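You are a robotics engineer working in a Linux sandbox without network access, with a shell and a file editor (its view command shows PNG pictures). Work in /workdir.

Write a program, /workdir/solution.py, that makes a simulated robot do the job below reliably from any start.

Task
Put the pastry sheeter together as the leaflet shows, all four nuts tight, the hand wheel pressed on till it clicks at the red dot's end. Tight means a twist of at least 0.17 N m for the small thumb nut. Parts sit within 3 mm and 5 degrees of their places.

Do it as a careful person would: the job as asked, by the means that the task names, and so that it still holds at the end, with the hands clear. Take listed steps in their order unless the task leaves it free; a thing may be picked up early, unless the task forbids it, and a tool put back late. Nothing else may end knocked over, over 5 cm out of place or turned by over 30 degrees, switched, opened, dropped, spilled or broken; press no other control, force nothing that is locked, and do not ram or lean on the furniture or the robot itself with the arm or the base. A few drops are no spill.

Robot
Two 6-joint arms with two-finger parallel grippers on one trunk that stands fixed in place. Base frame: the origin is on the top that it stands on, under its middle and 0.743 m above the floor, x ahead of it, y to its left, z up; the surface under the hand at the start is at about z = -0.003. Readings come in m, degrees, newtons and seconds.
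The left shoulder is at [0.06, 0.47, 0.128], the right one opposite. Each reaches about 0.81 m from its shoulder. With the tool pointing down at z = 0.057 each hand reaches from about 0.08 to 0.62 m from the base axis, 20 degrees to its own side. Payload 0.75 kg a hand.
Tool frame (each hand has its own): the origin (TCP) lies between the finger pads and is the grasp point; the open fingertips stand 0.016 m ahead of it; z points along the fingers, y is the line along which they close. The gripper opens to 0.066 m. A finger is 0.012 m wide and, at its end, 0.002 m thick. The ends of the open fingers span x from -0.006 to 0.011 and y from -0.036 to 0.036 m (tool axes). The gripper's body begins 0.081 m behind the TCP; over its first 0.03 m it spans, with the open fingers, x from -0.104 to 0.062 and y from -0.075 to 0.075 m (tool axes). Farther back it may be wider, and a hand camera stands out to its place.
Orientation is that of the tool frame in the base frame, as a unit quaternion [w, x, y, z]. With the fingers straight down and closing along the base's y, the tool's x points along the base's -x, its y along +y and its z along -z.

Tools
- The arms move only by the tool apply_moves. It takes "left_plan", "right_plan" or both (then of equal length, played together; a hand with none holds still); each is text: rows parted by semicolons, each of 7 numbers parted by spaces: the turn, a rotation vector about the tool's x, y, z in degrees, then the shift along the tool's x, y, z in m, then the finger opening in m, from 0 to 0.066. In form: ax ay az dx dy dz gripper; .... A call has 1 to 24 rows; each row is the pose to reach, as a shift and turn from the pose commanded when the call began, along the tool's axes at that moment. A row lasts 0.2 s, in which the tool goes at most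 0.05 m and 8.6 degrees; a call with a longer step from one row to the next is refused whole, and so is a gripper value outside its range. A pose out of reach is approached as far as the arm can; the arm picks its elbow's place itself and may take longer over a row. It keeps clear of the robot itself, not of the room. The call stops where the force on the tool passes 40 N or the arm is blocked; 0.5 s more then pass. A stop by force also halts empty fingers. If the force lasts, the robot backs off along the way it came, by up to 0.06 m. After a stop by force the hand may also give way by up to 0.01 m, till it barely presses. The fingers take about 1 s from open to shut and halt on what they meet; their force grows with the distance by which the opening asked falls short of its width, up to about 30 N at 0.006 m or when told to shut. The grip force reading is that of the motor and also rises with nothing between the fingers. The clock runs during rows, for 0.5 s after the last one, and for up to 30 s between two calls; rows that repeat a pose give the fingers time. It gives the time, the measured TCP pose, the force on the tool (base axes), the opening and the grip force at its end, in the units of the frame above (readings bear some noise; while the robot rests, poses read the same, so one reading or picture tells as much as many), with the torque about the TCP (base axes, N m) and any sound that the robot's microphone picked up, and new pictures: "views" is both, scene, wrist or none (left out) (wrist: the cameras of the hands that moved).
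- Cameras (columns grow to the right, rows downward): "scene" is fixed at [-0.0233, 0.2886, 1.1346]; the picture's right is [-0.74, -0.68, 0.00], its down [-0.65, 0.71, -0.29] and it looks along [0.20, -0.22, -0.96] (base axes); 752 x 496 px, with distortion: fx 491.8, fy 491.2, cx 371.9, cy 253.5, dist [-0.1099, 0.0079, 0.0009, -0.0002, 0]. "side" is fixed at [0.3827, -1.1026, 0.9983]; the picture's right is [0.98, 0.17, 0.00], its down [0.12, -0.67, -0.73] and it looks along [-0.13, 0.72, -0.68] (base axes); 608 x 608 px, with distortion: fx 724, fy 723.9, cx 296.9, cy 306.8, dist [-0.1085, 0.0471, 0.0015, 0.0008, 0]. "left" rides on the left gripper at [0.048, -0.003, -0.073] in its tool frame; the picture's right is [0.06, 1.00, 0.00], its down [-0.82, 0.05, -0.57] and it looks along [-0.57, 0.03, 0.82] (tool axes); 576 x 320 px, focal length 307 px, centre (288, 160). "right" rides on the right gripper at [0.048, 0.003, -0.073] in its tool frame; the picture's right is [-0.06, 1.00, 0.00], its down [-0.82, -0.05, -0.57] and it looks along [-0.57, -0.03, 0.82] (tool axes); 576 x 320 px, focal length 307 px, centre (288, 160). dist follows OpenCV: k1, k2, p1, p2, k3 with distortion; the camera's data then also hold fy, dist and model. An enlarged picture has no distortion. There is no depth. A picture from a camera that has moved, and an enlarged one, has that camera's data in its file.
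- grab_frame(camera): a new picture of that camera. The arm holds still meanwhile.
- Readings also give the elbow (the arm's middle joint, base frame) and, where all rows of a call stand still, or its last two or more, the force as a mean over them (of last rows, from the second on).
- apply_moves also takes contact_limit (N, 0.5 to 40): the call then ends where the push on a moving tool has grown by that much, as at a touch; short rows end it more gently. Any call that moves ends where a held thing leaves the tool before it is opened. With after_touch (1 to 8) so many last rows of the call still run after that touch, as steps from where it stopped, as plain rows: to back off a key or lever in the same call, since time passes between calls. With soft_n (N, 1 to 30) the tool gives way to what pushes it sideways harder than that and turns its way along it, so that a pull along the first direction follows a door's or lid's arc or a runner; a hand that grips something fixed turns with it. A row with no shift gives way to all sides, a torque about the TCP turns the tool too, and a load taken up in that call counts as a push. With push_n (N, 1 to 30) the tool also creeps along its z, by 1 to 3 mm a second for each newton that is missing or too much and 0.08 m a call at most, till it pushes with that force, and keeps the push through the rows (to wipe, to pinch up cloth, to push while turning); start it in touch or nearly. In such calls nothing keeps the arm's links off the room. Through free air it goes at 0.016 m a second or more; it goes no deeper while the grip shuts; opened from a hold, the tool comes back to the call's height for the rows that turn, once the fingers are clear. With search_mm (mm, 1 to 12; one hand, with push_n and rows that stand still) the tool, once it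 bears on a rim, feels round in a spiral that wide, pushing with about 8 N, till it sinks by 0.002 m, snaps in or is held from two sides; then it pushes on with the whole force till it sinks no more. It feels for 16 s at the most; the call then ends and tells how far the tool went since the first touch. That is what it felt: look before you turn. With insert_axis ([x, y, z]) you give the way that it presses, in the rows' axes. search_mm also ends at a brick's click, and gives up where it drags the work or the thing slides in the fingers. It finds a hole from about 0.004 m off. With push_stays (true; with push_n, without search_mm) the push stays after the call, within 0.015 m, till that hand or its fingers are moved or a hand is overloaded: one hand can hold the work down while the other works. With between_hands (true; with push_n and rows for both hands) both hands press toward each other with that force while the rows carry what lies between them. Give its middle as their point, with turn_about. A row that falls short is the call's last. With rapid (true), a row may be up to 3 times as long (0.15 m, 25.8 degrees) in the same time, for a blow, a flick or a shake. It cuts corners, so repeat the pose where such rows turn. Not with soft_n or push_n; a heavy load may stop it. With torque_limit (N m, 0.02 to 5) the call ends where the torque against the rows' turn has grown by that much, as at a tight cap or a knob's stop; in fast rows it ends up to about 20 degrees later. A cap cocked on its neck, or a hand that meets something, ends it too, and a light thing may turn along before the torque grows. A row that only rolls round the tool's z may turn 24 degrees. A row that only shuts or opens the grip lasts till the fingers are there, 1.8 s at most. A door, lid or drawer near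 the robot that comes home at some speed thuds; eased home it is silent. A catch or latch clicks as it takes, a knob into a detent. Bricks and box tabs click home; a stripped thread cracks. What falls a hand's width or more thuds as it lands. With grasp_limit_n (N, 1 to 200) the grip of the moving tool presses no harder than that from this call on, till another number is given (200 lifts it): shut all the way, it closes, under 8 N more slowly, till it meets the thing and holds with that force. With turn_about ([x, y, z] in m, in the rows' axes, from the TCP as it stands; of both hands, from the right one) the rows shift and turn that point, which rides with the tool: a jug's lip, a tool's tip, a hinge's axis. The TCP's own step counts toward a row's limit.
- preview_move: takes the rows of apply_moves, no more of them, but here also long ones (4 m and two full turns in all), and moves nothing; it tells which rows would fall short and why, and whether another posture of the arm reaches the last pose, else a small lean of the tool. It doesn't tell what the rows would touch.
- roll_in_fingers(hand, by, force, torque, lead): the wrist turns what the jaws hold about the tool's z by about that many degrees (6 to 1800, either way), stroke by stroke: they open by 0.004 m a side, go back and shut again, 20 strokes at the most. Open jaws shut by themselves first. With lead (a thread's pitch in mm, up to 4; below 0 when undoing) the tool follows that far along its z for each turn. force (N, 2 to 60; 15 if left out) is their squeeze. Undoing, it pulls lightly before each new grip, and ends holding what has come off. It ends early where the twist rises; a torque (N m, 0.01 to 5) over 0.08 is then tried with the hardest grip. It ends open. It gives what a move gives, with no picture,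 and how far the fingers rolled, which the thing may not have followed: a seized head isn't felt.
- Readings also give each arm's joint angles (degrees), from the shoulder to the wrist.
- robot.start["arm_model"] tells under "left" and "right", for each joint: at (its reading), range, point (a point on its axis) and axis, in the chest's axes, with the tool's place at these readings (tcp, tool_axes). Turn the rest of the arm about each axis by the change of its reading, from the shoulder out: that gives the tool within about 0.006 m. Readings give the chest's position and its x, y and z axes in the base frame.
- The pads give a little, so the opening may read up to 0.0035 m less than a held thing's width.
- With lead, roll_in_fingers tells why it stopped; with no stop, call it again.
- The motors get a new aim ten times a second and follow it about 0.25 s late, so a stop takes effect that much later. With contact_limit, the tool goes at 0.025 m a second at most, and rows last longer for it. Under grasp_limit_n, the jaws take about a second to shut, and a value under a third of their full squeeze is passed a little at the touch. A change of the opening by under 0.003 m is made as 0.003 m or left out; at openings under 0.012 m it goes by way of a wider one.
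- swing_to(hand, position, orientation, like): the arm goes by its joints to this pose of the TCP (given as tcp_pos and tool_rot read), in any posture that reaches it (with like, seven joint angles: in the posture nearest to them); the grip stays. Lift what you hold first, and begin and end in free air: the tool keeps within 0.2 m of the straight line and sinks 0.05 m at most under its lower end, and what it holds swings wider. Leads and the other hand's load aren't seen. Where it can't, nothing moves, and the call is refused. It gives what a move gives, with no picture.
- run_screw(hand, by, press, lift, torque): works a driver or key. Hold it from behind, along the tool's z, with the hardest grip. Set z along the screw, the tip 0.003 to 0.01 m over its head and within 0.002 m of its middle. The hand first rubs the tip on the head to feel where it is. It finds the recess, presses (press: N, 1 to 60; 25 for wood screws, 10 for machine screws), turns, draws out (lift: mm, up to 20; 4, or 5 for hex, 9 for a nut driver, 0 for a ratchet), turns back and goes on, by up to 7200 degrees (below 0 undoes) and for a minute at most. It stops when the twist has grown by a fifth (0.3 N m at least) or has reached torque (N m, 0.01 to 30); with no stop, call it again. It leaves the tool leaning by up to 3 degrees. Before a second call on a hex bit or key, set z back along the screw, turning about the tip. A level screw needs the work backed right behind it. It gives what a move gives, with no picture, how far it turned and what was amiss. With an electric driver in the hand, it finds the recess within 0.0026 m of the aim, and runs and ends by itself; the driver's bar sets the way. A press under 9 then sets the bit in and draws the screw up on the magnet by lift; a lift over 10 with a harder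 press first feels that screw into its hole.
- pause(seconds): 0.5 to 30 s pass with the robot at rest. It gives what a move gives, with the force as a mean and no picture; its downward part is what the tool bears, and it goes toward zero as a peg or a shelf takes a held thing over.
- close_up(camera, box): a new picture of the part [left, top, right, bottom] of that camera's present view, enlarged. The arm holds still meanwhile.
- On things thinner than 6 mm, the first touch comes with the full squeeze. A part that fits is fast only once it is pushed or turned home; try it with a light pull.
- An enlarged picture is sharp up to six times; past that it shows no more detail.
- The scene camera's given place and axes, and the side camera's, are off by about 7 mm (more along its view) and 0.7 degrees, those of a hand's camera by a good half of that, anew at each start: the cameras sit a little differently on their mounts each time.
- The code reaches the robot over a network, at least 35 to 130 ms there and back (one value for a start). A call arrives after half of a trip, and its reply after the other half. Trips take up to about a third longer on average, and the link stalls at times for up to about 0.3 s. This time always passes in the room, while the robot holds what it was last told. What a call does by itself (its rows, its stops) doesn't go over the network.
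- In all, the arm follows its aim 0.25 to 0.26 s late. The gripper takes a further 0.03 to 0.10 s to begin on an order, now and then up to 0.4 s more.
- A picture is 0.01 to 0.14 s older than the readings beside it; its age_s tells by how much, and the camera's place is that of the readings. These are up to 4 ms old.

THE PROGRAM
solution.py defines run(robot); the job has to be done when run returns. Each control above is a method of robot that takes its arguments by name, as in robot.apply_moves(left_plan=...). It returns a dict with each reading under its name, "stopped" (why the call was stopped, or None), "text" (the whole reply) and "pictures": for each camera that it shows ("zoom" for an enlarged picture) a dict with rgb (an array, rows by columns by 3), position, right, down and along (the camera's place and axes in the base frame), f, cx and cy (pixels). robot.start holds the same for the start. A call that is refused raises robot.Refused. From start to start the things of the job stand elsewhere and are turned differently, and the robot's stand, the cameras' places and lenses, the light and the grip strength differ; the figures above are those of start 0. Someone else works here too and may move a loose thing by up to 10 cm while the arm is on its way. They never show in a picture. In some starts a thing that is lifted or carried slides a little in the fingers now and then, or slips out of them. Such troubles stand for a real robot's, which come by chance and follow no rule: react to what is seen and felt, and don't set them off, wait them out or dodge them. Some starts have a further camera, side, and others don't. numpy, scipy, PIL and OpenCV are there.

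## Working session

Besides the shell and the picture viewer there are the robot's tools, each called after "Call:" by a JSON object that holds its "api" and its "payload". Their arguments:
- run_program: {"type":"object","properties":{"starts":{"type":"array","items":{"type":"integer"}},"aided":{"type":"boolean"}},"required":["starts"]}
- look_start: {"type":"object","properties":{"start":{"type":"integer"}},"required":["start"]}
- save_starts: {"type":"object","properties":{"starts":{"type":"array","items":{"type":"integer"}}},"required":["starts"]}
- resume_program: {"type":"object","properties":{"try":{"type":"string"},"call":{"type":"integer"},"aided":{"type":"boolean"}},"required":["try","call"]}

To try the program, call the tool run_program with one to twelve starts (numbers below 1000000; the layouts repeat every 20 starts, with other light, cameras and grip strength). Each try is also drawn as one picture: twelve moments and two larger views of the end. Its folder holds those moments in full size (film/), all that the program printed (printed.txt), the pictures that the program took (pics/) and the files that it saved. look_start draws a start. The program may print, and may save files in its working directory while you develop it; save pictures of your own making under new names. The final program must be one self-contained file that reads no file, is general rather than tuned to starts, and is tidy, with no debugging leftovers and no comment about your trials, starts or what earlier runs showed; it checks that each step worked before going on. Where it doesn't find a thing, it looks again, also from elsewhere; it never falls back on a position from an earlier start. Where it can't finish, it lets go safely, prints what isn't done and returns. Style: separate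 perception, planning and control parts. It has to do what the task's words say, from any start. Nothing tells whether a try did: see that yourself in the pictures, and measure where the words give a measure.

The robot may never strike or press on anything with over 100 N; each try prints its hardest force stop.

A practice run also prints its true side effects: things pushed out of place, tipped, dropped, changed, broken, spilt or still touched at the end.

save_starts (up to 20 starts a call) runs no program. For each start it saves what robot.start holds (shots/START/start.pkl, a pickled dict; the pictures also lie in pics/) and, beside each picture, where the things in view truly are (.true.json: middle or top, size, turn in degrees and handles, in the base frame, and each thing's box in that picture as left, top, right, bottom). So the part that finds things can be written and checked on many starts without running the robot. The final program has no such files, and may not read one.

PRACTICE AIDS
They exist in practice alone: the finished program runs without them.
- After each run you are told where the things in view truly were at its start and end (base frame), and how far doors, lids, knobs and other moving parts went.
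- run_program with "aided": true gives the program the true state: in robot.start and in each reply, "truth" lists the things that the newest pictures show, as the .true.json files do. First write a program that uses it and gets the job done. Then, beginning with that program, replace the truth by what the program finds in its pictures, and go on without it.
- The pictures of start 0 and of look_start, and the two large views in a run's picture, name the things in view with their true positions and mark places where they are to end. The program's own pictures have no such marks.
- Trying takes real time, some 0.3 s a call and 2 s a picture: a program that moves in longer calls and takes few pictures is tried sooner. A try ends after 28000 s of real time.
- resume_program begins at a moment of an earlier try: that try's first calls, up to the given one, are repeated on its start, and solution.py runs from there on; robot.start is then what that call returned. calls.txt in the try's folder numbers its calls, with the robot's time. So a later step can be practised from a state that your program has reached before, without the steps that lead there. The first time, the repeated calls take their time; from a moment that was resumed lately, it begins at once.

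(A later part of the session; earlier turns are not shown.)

```bash
cd /workdir && cat src/c_parts.py src/c_qarm.py
```

```text
# The kit in mm. The frame's x runs to the red dot's end and its z up; every part
# is drawn the way round that it sits in the frame.

SIDES = (-1, 1)


def frame_solids():
    solids = [box((-105, 105), (-80, 80), (0, 12), "green", 3, 4)]
    for end in SIDES:
        post, pocket = (end * 79, end * 91), (end * 72.1, end * 79)
        solids += [box(post, (-12.5, 12.5), (12, 28), "green"),
                   box(pocket, (-35.7, -24.5), (66.7, 70.2), "green")]
        for s in SIDES:
            flank = [(12.5, 12), (39, 12), (39, 110.2), (14.5, 110.2), (12.5, 107.2)]
            lip = [(3.3, 70.2), (5.6, 70.2), (5.6, 109.4), (4.6, 109.4), (3.3, 105.4)]
            solids += [prism(post, [(s * y, z) for y, z in flank], "green"),
                       prism(pocket, [(s * y - 30.1, z) for y, z in lip], "green", 0.1),
                       cylinder((end * 85, s * 26, 110.2), (end * 85, s * 26, 127), 2.9, "steel", taper=1),
                       cylinder((end * 45, s * 49, 12), (end * 45, s * 49, 26.1), 3.95, "steel", taper=2)]
    return solids + [cylinder((88, -60, 11), (88, -60, 12.6), 7.1, "red", 0.05)], []


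def block_solids(height, notch_above, notch_below, colour):
    xs, low, high = (-9.57, 9.57), 5.35 * notch_below, height - 5.35 * notch_above
    solids = [box(xs, (-2.46, 2.46), (low, high), colour, 0.2, 1.3)]
    for s in SIDES:
        slope = [(s * 2.46, low), (s * 7.1, 0), (s * 7.1, height), (s * 2.46, high)]
        solids += [prism(xs, slope, colour, 0.2, 1.3),
                   box(xs, (s * 7.1, s * 12), (0, height), colour, 0.2, 1.3)]
        solids += [box((u * 6.65, u * 9.57), (s * 12, s * 17.07), (0, height), colour, 0.2, 1.3)
                   for u in SIDES]
    return solids, []


def pan_solids():
    solids = [box((-74, 74), (-23, 23), (0, 2), "steel", 0.9, 3)]
    for s in SIDES:
        solids += [box((-74, 74), (s * 21, s * 23), (2, 13), "steel", 0.8, 3),
                   box((s * 72, s * 74), (-21, 21), (2, 13), "steel", 0.8, 3)]
    return solids, []


def roller_solids(drive_end, colour):
    solids = [cylinder((-60, 0, 0), (60, 0, 0), 18.1, colour, 0.8, 3)]
    for s, end in ((-1, 98), (1, drive_end)):
        solids += [cylinder((s * 60, 0, 0), (s * 74.4, 0, 0), 8, "steel", taper=2.4),
                   cylinder((s * 74.4, 0, 0), (s * end, 0, 0), 5, "steel", taper=1.2)]
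    return solids, []


def board_solids():
    legs = [box((s * 36, s * 54), (-21.2, 21.2), (0, 40.6), "wood", 0.5) for s in SIDES]
    return [box((-60, 60), (-28, 28), (40.6, 50.1), "wood", 1.5, 3)] + legs, []


def guard_solids():
    return [box((-78, 78), (-2, 2), (0, 35.2), "red", 0.4)], []


def bar_solids():
    holes = [circle((0, s * 26, 5 + 5 * face), face * EZ, 3.72) for s in SIDES for face in SIDES]
    return [box((-9, 9), (-39, 39), (0, 10), "steel", 0.6, 1.5)], holes


def nut_solids():
    return ([cylinder((0, 0, 4), (0, 0, 16), 11.3, "brass", 0.8, 1.5),
             cylinder((0, 0, 0), (0, 0, 4), 7, "brass")],
            [circle((0, 0, 16), EZ, 4.1), circle((0, 0, 0), -EZ, 4.1)])


def wheel_solids():
    return ([cylinder((-5.7, 0, 0), (5.7, 0, 0), 30, "red", 0.5),
             cylinder((-16.4, 0, 0), (-5.7, 0, 0), 11.5, "red"),
             cylinder((5.7, 0, 20.2), (31, 0, 20.2), 6.05, "black", taper=1.5)],
            [circle((-16.4, 0, 0), -EX, 6.9)])


def roller_rest_solids():
    chocks = [box((s * 33.6, s * 44.8), (y + u * 13.4, y + u * 19.6), (4.5, 11.5), "brown", 0.6)
              for s in SIDES for u in SIDES for y in (-35, 35)]
    return [box((-45.2, 45.2), (-59.3, 59.3), (0, 4.5), "brown", 0.8)] + chocks, []


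def guard_holder_solids():
    jaws = [box((s * 38, s * 50), (u * 2.4, u * 11.9), (6, 17.6), "brown", 0.6)
            for s in SIDES for u in SIDES]
    return [box((-50, 50), (-11.9, 11.9), (0, 6), "brown", 0.8)] + jaws, []


def wheel_stand_solids():
    jaws = [box((s * 6.6, s * 13.9), (-26, 26), (5.7, 18.8), "brown", 0.8) for s in SIDES]
    return [box((-20, 20), (-35, 35), (0, 5.7), "brown", 0.8)] + jaws, []


def leaflet_solids():
    """The leaflet leans back along x; the lower part of its printed grid serves as marks."""
    up, face = np.array([0.53, 0, 0.848]), np.array([-0.848, 0, 0.53])
    rules = [line(h * up - 209 * EY, h * up + 209 * EY, face) for h in (8, 90)]
    rules += [line(y * EY + 8 * up, y * EY + 90 * up, face) for y in (-209, -84, 42, 126, 209)]
    rules += [line(y * EY + 90 * up, y * EY + 178 * up, face) for y in (-209, -126, -42, 42, 126, 209)]
    corners = [y * EY + h * up + x * EX for y in (-218, 218) for h, x in ((0, 0), (298, 0), (0, 120))]
    return [polyhedron(corners, "white", 0.01, 8)], rules


SOLIDS = {
    "frame": frame_solids,
    "pan": pan_solids,
    "brass bearing": lambda: block_solids(17.9, True, False, "brass"),
    "steel roller": lambda: roller_solids(118, "steel"),
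    "drive end": lambda: ([cylinder((101, 0, 0), (118, 0, 0), 5, "steel", taper=1.2)], []),
    "blue block": lambda: block_solids(38.9, True, True, "blue"),
    "white roller": lambda: roller_solids(98, "white"),
    "black bearing": lambda: block_solids(24.3, False, True, "black"),
    "board": board_solids,
    "guard": guard_solids,
    "bar": bar_solids,
    "nut": nut_solids,
    "wheel": wheel_solids,
    "roller rest": roller_rest_solids,
    "guard holder": guard_holder_solids,
    "wheel stand": wheel_stand_solids,
    "leaflet": leaflet_solids,
}


@functools.lru_cache(maxsize=None)
def shape_of(kind, scale):
    return Shape(*SOLIDS[kind](), scale)


def finger_solids(opening):
    """The two fingers at an opening in mm, the pointed halves first."""
    sections = [((-2.7, 7.3), (0, 1.6), 16), ((-20.5, 17.2), (5, 24.4), -34),
                ((-28, 26), (7, 29), -55), ((-28, 33), (7, 30), -73)]
    return [polyhedron([(x, s * (y + opening / 2), z) for xs, ys, z in piece for x in xs for y in ys],
                       "black", 0.01, pitch)
            for piece, pitch in ((sections[:2], 2), (sections[1:], 5)) for s in SIDES]


@functools.lru_cache(maxsize=None)
def hand_shape(opening):
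    body = [((-22, 22), (-76, 76), (-92, -73)), ((22, 62), (-11, 11), (-110, -74)),
            ((-118, -40), (-22, 22), (-140, -92)), ((-40, 22), (-40, 40), (-110, -81)),
            ((-40, 36), (-42, 42), (-230, -110))]
    return Shape(finger_solids(opening) + [box(*spans, "black", 0.01, 8) for spans in body])


@functools.lru_cache(maxsize=None)
def finger_shape(opening):
    return Shape(finger_solids(opening))


def hand_at(opening):
    return hand_shape(round(opening / MM))


# =============================================================================
# The arms' kinematics; joint angles are in degrees
# =============================================================================

SHOULDER = {"left": np.array([0.06, 0.47, 0.128]), "right": np.array([0.06, -0.47, 0.128])}
MIRROR = {"left": -1, "right": 1}
LINKS = np.array([(0, 0, 0), (0, 0, 0), (0.05955, 0, 0.3), (0, 0, 0.2), (0, 0, 0.1), (0, 0, 0.1998)])
UPPER_ARM, FOREARM, WRIST_TO_TOOL = np.linalg.norm(LINKS[2]), 0.3, LINKS[5, 2]
LOWEST = np.array([-175, -104, 2, -175, -105, -175])
HIGHEST = np.array([175, 70, 178, 175, 126, 175])
MASSES = [(0, (0, 0, 0)), (0.8, (0.02, 0, 0.2)), (0.32, (0, 0, 0.1)), (0.41, (0, 0, 0.05)),
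          (0.12, (0, 0, 0.05)), (0.8, (0.01, 0, -0.1))]
FINGERTIP = np.array([2.3, 0, 16]) * MM


def link_poses(hand, joints):
    poses, T = [], shift(SHOULDER[hand])
    for index, (link, angle) in enumerate(zip(LINKS, joints)):
        c, s = math.cos(angle * DEG), math.sin(angle * DEG)
        if index in (0, 3, 5):
            s *= MIRROR[hand]
            T = T @ pose(((c, -s, 0), (s, c, 0), (0, 0, 1)), link)
        else:
            T = T @ pose(((c, 0, s), (0, 1, 0), (-s, 0, c)), link)
        poses.append(T)
    return poses


def forward(hand, joints):
    return link_poses(hand, joints)[-1]


def wrist_of(hand, tool):
    """Where the wrist lies from the shoulder."""
    return tool[:3, 3] - WRIST_TO_TOOL * tool[:3, 2] - SHOULDER[hand]


def joints_for(hand, tool):
    """The angles for a tool pose with the elbow up; out of reach the arm is straight."""
    x, y, z = wrist_of(hand, tool)
    far = math.sqrt(x * x + y * y + z * z)
    waist, lean = math.atan2(y, x), math.atan2(math.hypot(x, y), z)
    upper, fore = (math.acos(min(1, (a * a + far * far - b * b) / (2 * a * far)))
                   for a, b in ((UPPER_ARM, FOREARM), (FOREARM, UPPER_ARM)))
    shoulder, slope = lean - upper - math.atan2(LINKS[2, 0], LINKS[2, 2]), lean + fore
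    cw, sw, cs, ss = math.cos(waist), math.sin(waist), math.cos(slope), math.sin(slope)
    M = np.array(((cw * cs, sw * cs, -ss), (-sw, cw, 0), (cw * ss, sw * ss, cs))) @ tool[:3, :3]
    mirror = MIRROR[hand]
    return np.array([mirror * waist, shoulder, slope - shoulder, mirror * math.atan2(M[1, 2], M[0, 2]),
                     math.acos(min(1, M[2, 2])), mirror * math.atan2(M[2, 1], -M[2, 0])]) / DEG


def joint_axes(hand, poses):
    return np.array([MIRROR[hand] * T[:3, 2] if index in (0, 3, 5) else T[:3, 1]
                     for index, T in enumerate(poses)])


def gravity_torques(hand, joints):
    poses = link_poses(hand, joints)
    masses = np.array([mass for mass, _ in MASSES])
    centres = np.array([moved(T, centre) for T, (_, centre) in zip(poses, MASSES)])
    levers = [masses[index:] @ (centres[index:] - T[:3, 3]) for index, T in enumerate(poses)]
    return (np.cross(levers, -9.81 * EZ) * joint_axes(hand, poses)).sum(1)


@functools.lru_cache(maxsize=None)
def stand_shape():
    """The camera mast and the feet of the arms."""
    solids = [cylinder((0, 0, 0), (0, 0, 30), 56, "black", pitch=8),
              box((-32, 32), (-30, 30), (0, 65), "black", pitch=8),
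              cylinder((0, 0, 20), (-190, 0, 700), 17, "black", pitch=8),
              cylinder((-190, -45, 700), (-190, 45, 700), 45, "black", pitch=20)]
    for y in (-470, 470):
        solids += [box((-160, 168), (y - 112, y + 112), (-5, 12), "black", pitch=20),
                   cylinder((60, y, 0), (60, y, 30), 105, "black", pitch=15),
                   cylinder((60, y, 0), (60, y, 165), 72, "black", pitch=15)]
    return Shape(solids)


def arm_shape(hand, joints, radius=48):
    """The upper arm and the forearm, roughly."""
    places = [T[:3, 3] / MM for T in link_poses(hand, joints)]
    return Shape([cylinder(places[a], places[b] + 40 * unit(places[b] - places[a]), radius, "black", pitch=30)
                  for a, b in ((1, 2), (2, 4))])
```

```bash
cd /workdir && cat src/c_rkit.py src/d_track.py
```

```text
# =============================================================================
# The kit: how each part is held, how it can lie and how it goes into its seat
# =============================================================================

@dataclass(eq=False)
class Grip:
    tool: np.ndarray    # the tool's pose in the part's axes
    width: float
    cost: float

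    def squared(self, hold):
        """A thing's pose in the tool once the shut fingers have centred it between them."""
        return from_step(to_step(hold @ self.tool) * (0, 1, 0, 1, 0, 1)) @ inverse(self.tool)


def grips_round(point, closing, width, depth, cost=0.0, step=7.5):
    """Grips from all round a closing line, the fingertips this deep past a point (mm)."""
    point, closing = np.asarray(point, float), np.asarray(closing, float)
    first = -EZ if abs(closing[2]) < 0.01 else -EX
    grips = []
    for angle in np.arange(0, 360, step):
        along = rotation(closing * angle * DEG) @ first
        axes = np.column_stack([np.cross(closing, along), closing, along])
        grips.append(Grip(pose(axes, (point + depth * along) * MM), width * MM, cost))
    return grips


def at(x, y, z, yaw=0):
    return shift(np.array([x, y, z]) * MM) @ turn(EZ, yaw)


@dataclass(eq=False)
class Part:
    """All lengths are for a kit of the nominal size."""
    seats: list         # poses in the frame, one for each such part
    way: list           # poses from the seat that lead to it; the last is just clear of it
    play: tuple         # the errors that the last may have: degrees about x, y, z, then mm
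    drops: tuple        # the heights above its seat at which it may be let go, mm
    grips: list         # with the fingertips, not the tool's origin, at their place
    twins: list         # the turns that leave it looking the same
    faces: list         # the turns that lay it on each face, the upright first


HALF_TURN = [SAME, turn(EZ, 180)]
OVER, ON_X, ON_Y = turn(EX, 180), turn(EY, 90), turn(EX, 90)


def also_upside_down(height):
    return spun([SAME, turn(EX, 180, (0, 0, height * MM / 2))], 180)


def block_part(seat, height, depth, drops, twins, faces):
    return Part([at(end * 85, 0, seat) for end in SIDES], [at(0, 0, 134 - seat), at(0, 0, 113 - seat)],
                (2.5, 1.2, 1.0, 0.45, 1.3, 1.3), drops,
                grips_round((0, 0, height / 2), EX, 19.1, depth), twins, faces)


def roller_part(seat, twins):
    grips = [grip for s in SIDES for grip in grips_round((0, 0, 0), s * EY, 36.2, 8)]
    return Part([at(0, 0, seat)], [at(0, 0, 136 - seat), at(0, 0, 9)], (30, 0.8, 0.9, 0.9, 1.8, 2.5), (0,),
                grips, twins, [SAME])


BOARD_LEAN = turn(EX, -12)

# In the order of the leaflet.
PARTS = {
    "pan": Part([at(0, 0, 12)], [at(0, 10, 124), at(0, 10, 45), at(0, 0, 6)], (3, 1.2, 0.8, 1.2, 1.2, 2), (0,),
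                [grip for x in (0, -12, 12) for grip in grips_round((x, 0, 7.5), EY, 46, 4, abs(x) / 30)],
                HALF_TURN, [SAME]),
    "brass bearing": block_part(28, 17.9, 2, range(1, 24, 3), HALF_TURN, [SAME, OVER, ON_X, ON_Y]),
    "steel roller": roller_part(46, [SAME]),
    "blue block": block_part(45.9, 38.9, -3, (1, 5, 9), also_upside_down(38.9), [SAME, ON_X, ON_Y]),
    "white roller": roller_part(84.8, HALF_TURN),
    "black bearing": block_part(84.8, 24.3, 2, (1, 4, 7), HALF_TURN, [SAME, OVER, ON_X, ON_Y]),
    "board": Part([at(0, 49, 12), at(0, -49, 12, 180)],
                  [at(0, 16, 42) @ BOARD_LEAN, at(0, 0, 17) @ BOARD_LEAN], (1.5, 1.2, 1, 1.1, 1.1, 1.3), (7,),
                  grips_round((0, 0, 45.3), EY, 56, 3), HALF_TURN, [SAME]),
    "guard": Part([at(0, -30.1, 70.2)], [at(0, 0, 62), at(0, 0, 43)], (2, 0.7, 0.7, 0.6, 1.2, 1.3), (1, 4),
                  grips_round((0, 0, 22), EY, 4, 4), also_upside_down(35.2), [SAME]),
    "bar": Part([at(end * 85, 0, 110.2) for end in SIDES], [at(0, 0, 36), at(0, 0, 21)],
                (2, 2.5, 1.2, 0.8, 0.8, 1.2), (1, 4),
                grips_round((0, 0, 5), EX, 18, 2) + grips_round((0, 0, 5), EX, 18, 0, 0.5),
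                also_upside_down(10), [SAME, ON_X]),
    "nut": Part([at(end * 85, s * 26, 120.2) for end in SIDES for s in SIDES], [at(0, 0, 25), at(0, 0, 11)],
                (2, 2, 30, 0.8, 0.8, 1.2), (0,), grips_round((0, 0, 10), EX, 22.6, 4.5),
                spun([SAME], 15), [SAME, OVER, ON_Y]),
    "wheel": Part([at(124.4, 0, 46)], [at(32, 0, 0), at(13, 0, 0)], (30, 1.5, 1.5, 1.2, 0.7, 0.7), 0,
                  [grip for T in spun([SAME], 30, axis=EX)
                   for grip in grips_round((17, 0, 20.2), T[:3, 1], 12.1, 4, step=15)],
                  [SAME], [turn(EY, -90)]),
}


# The stands that some parts come in, and how they rest in them.
STANDS = {
    "wheel stand": {"wheel": at(2, 0, 35.6) @ turn(EY, 4.7)},
    "guard holder": {"guard": at(0, 0, 6)},
    "roller rest": {"white roller": at(0, 35, 23.9), "steel roller": at(0, -35, 23.9)},
}


class Kit:
    """The parts at the size that they have here."""

    def __init__(self, scale):
        self.scale = scale

    def shape(self, kind):
        return shape_of(kind, self.scale)

    def sized(self, T):
        return pose(T[:3, :3], self.scale * T[:3, 3])

    @functools.lru_cache(maxsize=None)
    def grips(self, kind):
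        """The grips in which nothing but the pads touches the part."""
        grips = [Grip(self.sized(grip.tool) @ shift(-FINGERTIP), grip.width * self.scale, grip.cost)
                 for grip in PARTS[kind].grips]
        return [grip for grip in grips
                if self.shape(kind).gap_to(hand_at(grip.width + 4 * MM), grip.tool, 2 * MM) > 1 * MM]

    def twins(self, kind):
        return [self.sized(T) for T in PARTS[kind].twins]

    def lie(self, kind, face):
        """The pose in which a part lies with this turn on a level of zero."""
        return shift(-moved(face, self.shape(kind).points)[:, 2].min() * EZ) @ face


@dataclass(eq=False)
class Thing:
    kind: str
    shape: Shape
    where: np.ndarray   # in the room; in the frame once it is seated
    doubt: float = 6.0  # mm


class World:
    """What is known of the table and the things on it."""

    def __init__(self):
        self.level = -0.005
        self.kit = self.frame = self.leaflet = None
        self.loose, self.stands, self.seated = [], [], []

    def assembly(self):
        return [(self.frame.shape, SAME)] + [(thing.shape, thing.where) for thing in self.seated]

    def bodies(self, but=None):
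        """The shape and pose of everything but one thing, and the berth to give it."""
        bodies = [(thing.shape, thing.where, thing.doubt * MM)
                  for thing in self.loose + self.stands + [self.leaflet] if thing not in (but, None)]
        if self.frame not in (but, None):
            bodies += [(shape, self.frame.where @ T, 0.5 * MM) for shape, T in self.assembly()]
        return bodies


# =============================================================================
# Perception
# =============================================================================

class Picture:
    """A picture without distortion, and the pose of the camera that took it."""

    def __init__(self, data, camera=None):
        self.rgb = np.ascontiguousarray(data["rgb"], np.uint8)
        self.f, self.centre = float(data["f"]), np.array([data["cx"], data["cy"]], float)
        self.size = np.array(self.rgb.shape[1::-1])
        self.lens = np.array([[self.f, 0, data["cx"]], [0, data.get("fy", self.f), data["cy"]],
                              [0, 0, 1]])
        self.distortion = np.asarray(data.get("dist", np.zeros(5)), float)
        if self.distortion.any():
            plain = self.lens.copy()
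            plain[1, 1] = self.f
            self.rgb = cv2.undistort(self.rgb, self.lens, self.distortion, None, plain)
        axes = np.column_stack([data["right"], data["down"], data["along"]])
        self.told = pose(Rotation.from_matrix(axes).as_matrix(), data["position"])
        self.camera = self.told if camera is None else camera
        self.tones = cv2.GaussianBlur(self.rgb.astype(np.float32) @ TONE_AXES, (0, 0), 0.7)
        self.seen = np.ones(self.rgb.shape[:2], bool)
        self._fields = {}

    def pixels(self, points):
        local = moved(inverse(self.camera), points)
        return self.centre + self.f * local[..., :2] / np.maximum(local[..., 2:], 1e-4)

    def taken_from(self, camera):
        other = copy.copy(self)
        other.camera = camera
        return other

    def rays(self, pixels):
        flat = (np.asarray(pixels, float) - self.centre) / self.f
        return np.concatenate([flat, np.ones_like(flat[..., :1])], -1) @ self.camera[:3, :3].T

    def on_level(self, pixels, z):
        rays, eye = self.rays(pixels), self.camera[:3, 3]
        return eye + rays * (z - eye[2]) / np.minimum(rays[..., 2:], -1e-6)

    def holds(self, pixels, margin=2):
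        return ((pixels >= margin) & (pixels <= self.size - margin)).all(-1)

    def sample(self, image, pixels):
        grid = (np.asarray(pixels) - 0.5).astype(np.float32).reshape(len(pixels), -1, 2)
        values = cv2.remap(image, grid, None, cv2.INTER_LINEAR, borderMode=cv2.BORDER_REPLICATE)
        return values.reshape(np.shape(pixels)[:-1] + image.shape[2:])

    def edge_field(self, cell):
        """For eight directions, how clearly an edge runs through each cell of pixels."""
        if cell not in self._fields:
            tones = cv2.GaussianBlur(self.tones, (0, 0), 0.5 + 0.15 * cell)
            dx, dy = (cv2.Sobel(tones, cv2.CV_32F, *order, scale=0.125) for order in ((1, 0), (0, 1)))
            xx, yy, xy = (dx * dx).sum(2), (dy * dy).sum(2), (dx * dy).sum(2)
            power = xx + yy + 1e-6
            clear = power / (power + max(2.0 ** 2, 6 * np.median(power)))
            layers = []
            for angle in np.arange(8) * np.pi / 4:
                agree = np.maximum((np.cos(angle) * (xx - yy) + np.sin(angle) * 2 * xy) / power, 0)
                layer = cv2.blur((clear * agree ** 2).astype(np.float32), (cell | 1, cell | 1))
                layers.append(layer[cell // 2::cell, cell // 2::cell])
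            self._fields[cell] = np.array(layers)
        return self._fields[cell]


# Brightness and two colour differences; colour counts more, as shadows have none.
TONE_AXES = np.array([[0.33, 0.8, 0.4], [0.34, -0.8, 0.4], [0.33, 0, -0.8]], np.float32)


def visible_edges(picture, members, where, screens=()):
    """The edge points of a rigid group of (shape, pose in the group) that a picture
    shows past the screens, (shape, pose in the room); all in the group's axes."""
    eye = moved(inverse(where), picture.camera[:3, 3])
    blockers = [(shape, T, -0.05 * MM) for shape, T in members]
    blockers += [(shape, inverse(where) @ T, grown) for shape, T, grown in screens]
    found = []
    for index, (shape, T) in enumerate(members):
        points, tangents, rim = shape.outline(moved(inverse(T), eye))
        found.append(np.c_[moved(T, points), tangents @ T[:3, :3].T, rim, np.full(len(rim), index)])
    found = np.vstack(found)
    found = found[picture.holds(picture.pixels(moved(where, found[:, :3])), 3)]
    for index, (shape, T, grown) in enumerate(blockers):
        back = inverse(T)
        hidden = shape.hides(moved(back, found[:, :3]), moved(back, eye), grown)
        found = found[~hidden | (found[:, 7] == index)]
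    return found[:, :3], found[:, 3:6], found[:, 6] > 0


def drawn(picture, where, points, tangents):
    """Where edge points fall in a picture, and the edges' normals there."""
    pixels = picture.pixels(moved(where, points))
    along = unit(picture.pixels(moved(where, points + 0.1 * MM * tangents)) - pixels)
    return pixels, along[:, ::-1] * (1, -1)


def direction_bins(normals):
    return np.round(np.arctan2(normals[:, 1], normals[:, 0]) * 8 / np.pi).astype(int) % 8


def thinned(pixels, normals, cell):
    keys = np.floor(pixels / cell).astype(int) @ (8, 80000) + direction_bins(normals)
    return np.unique(keys, return_index=True)[1]


def worth_of(normals, rim):
    """Silhouettes count more than inner edges, and rare directions more than common ones."""
    alike = np.abs(normals @ normals.T) > 0.9
    worth = np.where(rim, 1.0, 0.5) / np.sqrt(alike.sum(1) + 3)
    return (worth * 0.75 * len(worth) / (worth.sum() + 1e-9)).astype(np.float32)


class Drawing:
    """The edge points of a model that a picture should show.

    A model is off by the same amount all along an edge, so all the points
    together count for no more than a few independent ones."""
    INDEPENDENT, MODEL_ERROR = 12, 0.15 * MM

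    def __init__(self, picture, members, where, screens):
        points, tangents, rim = visible_edges(picture, members, where, screens)
        pixels, normals = drawn(picture, where, points, tangents)
        keep = thinned(pixels, normals, 3)
        self.picture, self.points, self.rim = picture, points[keep], rim[keep]
        self.pixels, self.normals = pixels[keep], normals[keep]
        self.worth = worth_of(self.normals, self.rim)
        depths = moved(inverse(picture.camera) @ where, self.points)[:, 2]
        self.weights = (self.worth * self.INDEPENDENT / (self.worth.sum() + 25)
                        / (0.3 ** 2 + (self.MODEL_ERROR * picture.f / depths) ** 2))

    def shifts(self, where):
        """How far each point has gone across its edge, and how that changes with the pose."""
        to_camera = inverse(self.picture.camera) @ where
        local = moved(to_camera, self.points)
        flat = local[:, :2] / local[:, 2:]
        gone = ((self.picture.centre + self.picture.f * flat - self.pixels) * self.normals).sum(1)
        pull = np.c_[self.normals, -(flat * self.normals).sum(1)] * self.picture.f / local[:, 2:]
        pull = pull @ to_camera[:3, :3]
        return gone, np.c_[np.cross(self.points, pull), pull]

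    def firmness(self, where):
        slopes = self.shifts(where)[1]
        return slopes.T * self.weights @ slopes


class EdgeMatches(Drawing):
    """For each point of a drawing, the edges of the picture that lie near it."""
    CHOICES = 4

    def __init__(self, picture, members, where, screens, reach):
        super().__init__(picture, members, where, screens)
        self.offsets = self.clarity = np.zeros((0, self.CHOICES))
        if len(self.points):
            self._search(int(reach) + 2)

    def _search(self, reach):
        across = np.arange(-reach - 1, reach + 2)[None, :, None, None] * self.normals[:, None, None]
        tangents = (self.normals[:, ::-1] * (1, -1))[:, None, None]
        grid = self.pixels[:, None, None] + across + np.arange(-2, 3)[:, None] * tangents
        tones = self.picture.sample(self.picture.tones, grid)
        profile = tones.mean(2)
        slope = np.linalg.norm(profile[:, 2:] - profile[:, :-2], axis=2) / 2
        sideways = np.linalg.norm(tones[:, 1:-1, 3:].sum(2) - tones[:, 1:-1, :2].sum(2), axis=2) / 6
        before, here, after = slope[:, :-2], slope[:, 1:-1], slope[:, 2:]
        strongest = cv2.dilate(slope, np.ones((1, 7), np.uint8))[:, 1:-1]
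        peak = (here > before) & (here >= after) & (here > 0.3 * strongest)
        peak &= here > 2 * sideways[:, 1:-1]
        floor = max(1.5, 2.5 * np.quantile(slope, 0.3))
        clarity = peak * here ** 2 / (here ** 2 + floor ** 2) * np.sqrt(here / (strongest + 1e-6))
        offsets = np.arange(1 - reach, reach) + 0.5 * (after - before) / np.maximum(
            2 * here - before - after, 1e-6)
        best = np.argsort(-clarity, axis=1)[:, :self.CHOICES]
        self.clarity = np.take_along_axis(clarity, best, 1)
        self.offsets = np.where(self.clarity > 0, np.take_along_axis(offsets, best, 1), 99)

    def residuals(self, where, tolerance):
        """Each point's distance from its likeliest edge, the trust in that edge, and
        how the distance changes with a step of the pose."""
        gone, slopes = self.shifts(where)
        misses = self.offsets - gone[:, None]
        trust = self.clarity * np.exp(-0.5 * (misses / tolerance) ** 2)
        choice = np.arange(len(gone)), trust.argmax(1)
        return misses[choice], trust[choice], slopes

    def closure(self, where):
        """Cuts the outline into sectors, in which a long thing's ends count as much as its
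        sides, and tells how well the weaker half of them agrees with the picture."""
        pixels, trust = self.pixels[self.rim], self.residuals(where, 2.0)[1][self.rim]
        if len(trust) < 12:
            return 0.0
        rounded = np.linalg.svd(pixels - pixels.mean(0), full_matrices=False)[0]
        sectors = np.round(heading((rounded / (np.ptp(rounded, axis=0) + 1e-9)).T) / 45) % 8
        means = sorted(trust[sectors == sector].mean() for sector in set(sectors))
        return np.mean(means[:(len(means) + 1) // 2])


@dataclass(eq=False)
class Fit:
    where: np.ndarray
    covariance: np.ndarray  # in the pose's own axes
    score: float            # how well the edges agree, from 0 to 1
    closure: float          # the same for the weaker half of the outline
    count: int
    strain: float           # standard deviations from the prior


def fit_edges(pictures, members, prior, covariance, screens=(), start=None, reaches=(8, 4, 2)):
    """Pulls a model onto the edges of the pictures, against a Gaussian prior."""
    stiffness = np.linalg.inv(covariance)
    where = prior if start is None else start
    for reach in reaches:
        matches = [EdgeMatches(picture, members, where, screens, reach) for picture in pictures]
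        weights = np.concatenate([match.weights for match in matches])
        for tolerance in np.maximum(reach * np.array([0.6, 0.45, 0.35, 0.25]), 0.9):
            misses, trust, slopes = map(np.concatenate, zip(
                *(match.residuals(where, tolerance) for match in matches)))
            weighted = slopes.T * trust * weights * 2 / tolerance
            firmness = weighted @ slopes + stiffness
            stray = to_step(inverse(prior) @ where)
            where = where @ from_step(np.linalg.solve(firmness, weighted @ misses - stiffness @ stray))
    trust = np.concatenate([match.residuals(where, 1.0)[1] for match in matches])
    worth = np.concatenate([match.worth for match in matches])
    return Fit(where, np.linalg.inv(firmness), trust @ worth / (worth.sum() + 3),
               matches[0].closure(where), len(worth), np.sqrt(stray @ stiffness @ stray))


def slide(field, cell, steps, pixels, normals, worth):
    """Slides a drawing over a padded edge field; gives the score of each shift."""
    windows = np.lib.stride_tricks.sliding_window_view(field, (2 * steps + 1,) * 2, axis=(1, 2))
    columns, rows = np.clip(pixels // cell, 0, np.array(windows.shape[2:0:-1]) - 1).astype(int).T
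    return np.tensordot(worth / (worth.sum() + 3), windows[direction_bins(normals), rows, columns], 1)


def guesses(picture, members, prior, covariance, screens=(), count=3, most=150):
    """Searches a picture coarsely within three standard deviations of a prior pose.

    The drawing of the model is bent in the ways that the prior allows, and each
    bent drawing is slid over the picture. Gives the best (score, pose) pairs."""
    points, tangents, rim = visible_edges(picture, members, prior, screens)
    keep = thinned(*drawn(picture, prior, points, tangents), 3)
    keep = keep[::len(keep) // 250 + 1]
    if len(keep) < 10:
        return []
    points, tangents = points[keep], tangents[keep]
    pixels, normals = drawn(picture, prior, points, tangents)
    worth = worth_of(normals, rim[keep])
    root = np.linalg.cholesky(covariance)
    flow = np.stack([picture.pixels(moved(prior @ from_step(0.01 * step), points)) - pixels
                     for step in root.T], -1) / 0.01
    _, sizes, modes = np.linalg.svd((flow - flow.mean(0)).reshape(-1, 6), full_matrices=False)
    sizes = np.maximum(sizes / np.sqrt(len(points)), 1e-6)
    for cell in (2, 3, 4, 6, 8, 12):
        halves = np.minimum((2.5 * sizes / cell + 0.5).astype(int), 10)
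        if np.prod(2 * halves + 1) <= most:
            break
    grid = np.array(list(itertools.product(*(range(-half, half + 1) for half in halves))))
    grid = grid * cell / sizes
    steps = int(min(3 * np.linalg.norm(flow.mean(0), 2), 150) / cell) + 1
    field = np.pad(picture.edge_field(cell), ((0, 0), (steps, steps), (steps, steps)))
    tried = []
    for amounts in grid[np.linalg.norm(grid, axis=1) < 4]:
        bent, normals = drawn(picture, prior @ from_step(root @ (amounts @ modes)), points, tangents)
        _, score, _, peak = cv2.minMaxLoc(slide(field, cell, steps, bent, normals, worth))
        tried.append((score * (1 - 0.005 * amounts @ amounts), bent + cell * (np.array(peak) - steps)))
    chosen = []
    for score, aim in sorted(tried, key=lambda entry: -entry[0]):
        if len(chosen) < count and all(np.abs(aim - other).mean() > cell for _, other in chosen):
            chosen.append((score, aim))
    flow = flow.reshape(-1, 6)
    firmness = flow.T @ flow + 4 * cell ** 2 * np.eye(6)
    results = []
    for score, aim in chosen:
        amounts = np.zeros(6)
        for _ in range(4):
            miss = aim - picture.pixels(moved(prior @ from_step(root @ amounts), points))
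            amounts += np.linalg.solve(firmness, flow.T @ miss.ravel() - 4 * cell ** 2 * amounts)
        results.append((score, prior @ from_step(root @ amounts)))
    return results


def locate(pictures, members, prior, covariance, screens=(), count=3, most=150, slack=0, last=None):
    """The best fit of a model near a prior pose.

    The first picture serves the search, which is wider than the prior by the slack.
    The pose in which the model was last seen gets a try as well."""
    starts = [start for _, start in guesses(pictures[0], members, prior, covariance + slack, screens, count, most)]
    fits = [fit_edges(pictures[:1], members, prior, covariance + slack, screens, start, (6, 3))
            for start in starts + [prior if last is None else last]]
    best = max(fits, key=lambda fit: fit.score - 0.002 * fit.strain ** 2)
    reaches = (3, 2) if len(pictures) == 1 else (8, 4, 2)
    return fit_edges(pictures, members, prior, covariance, screens, best.where, reaches)
```

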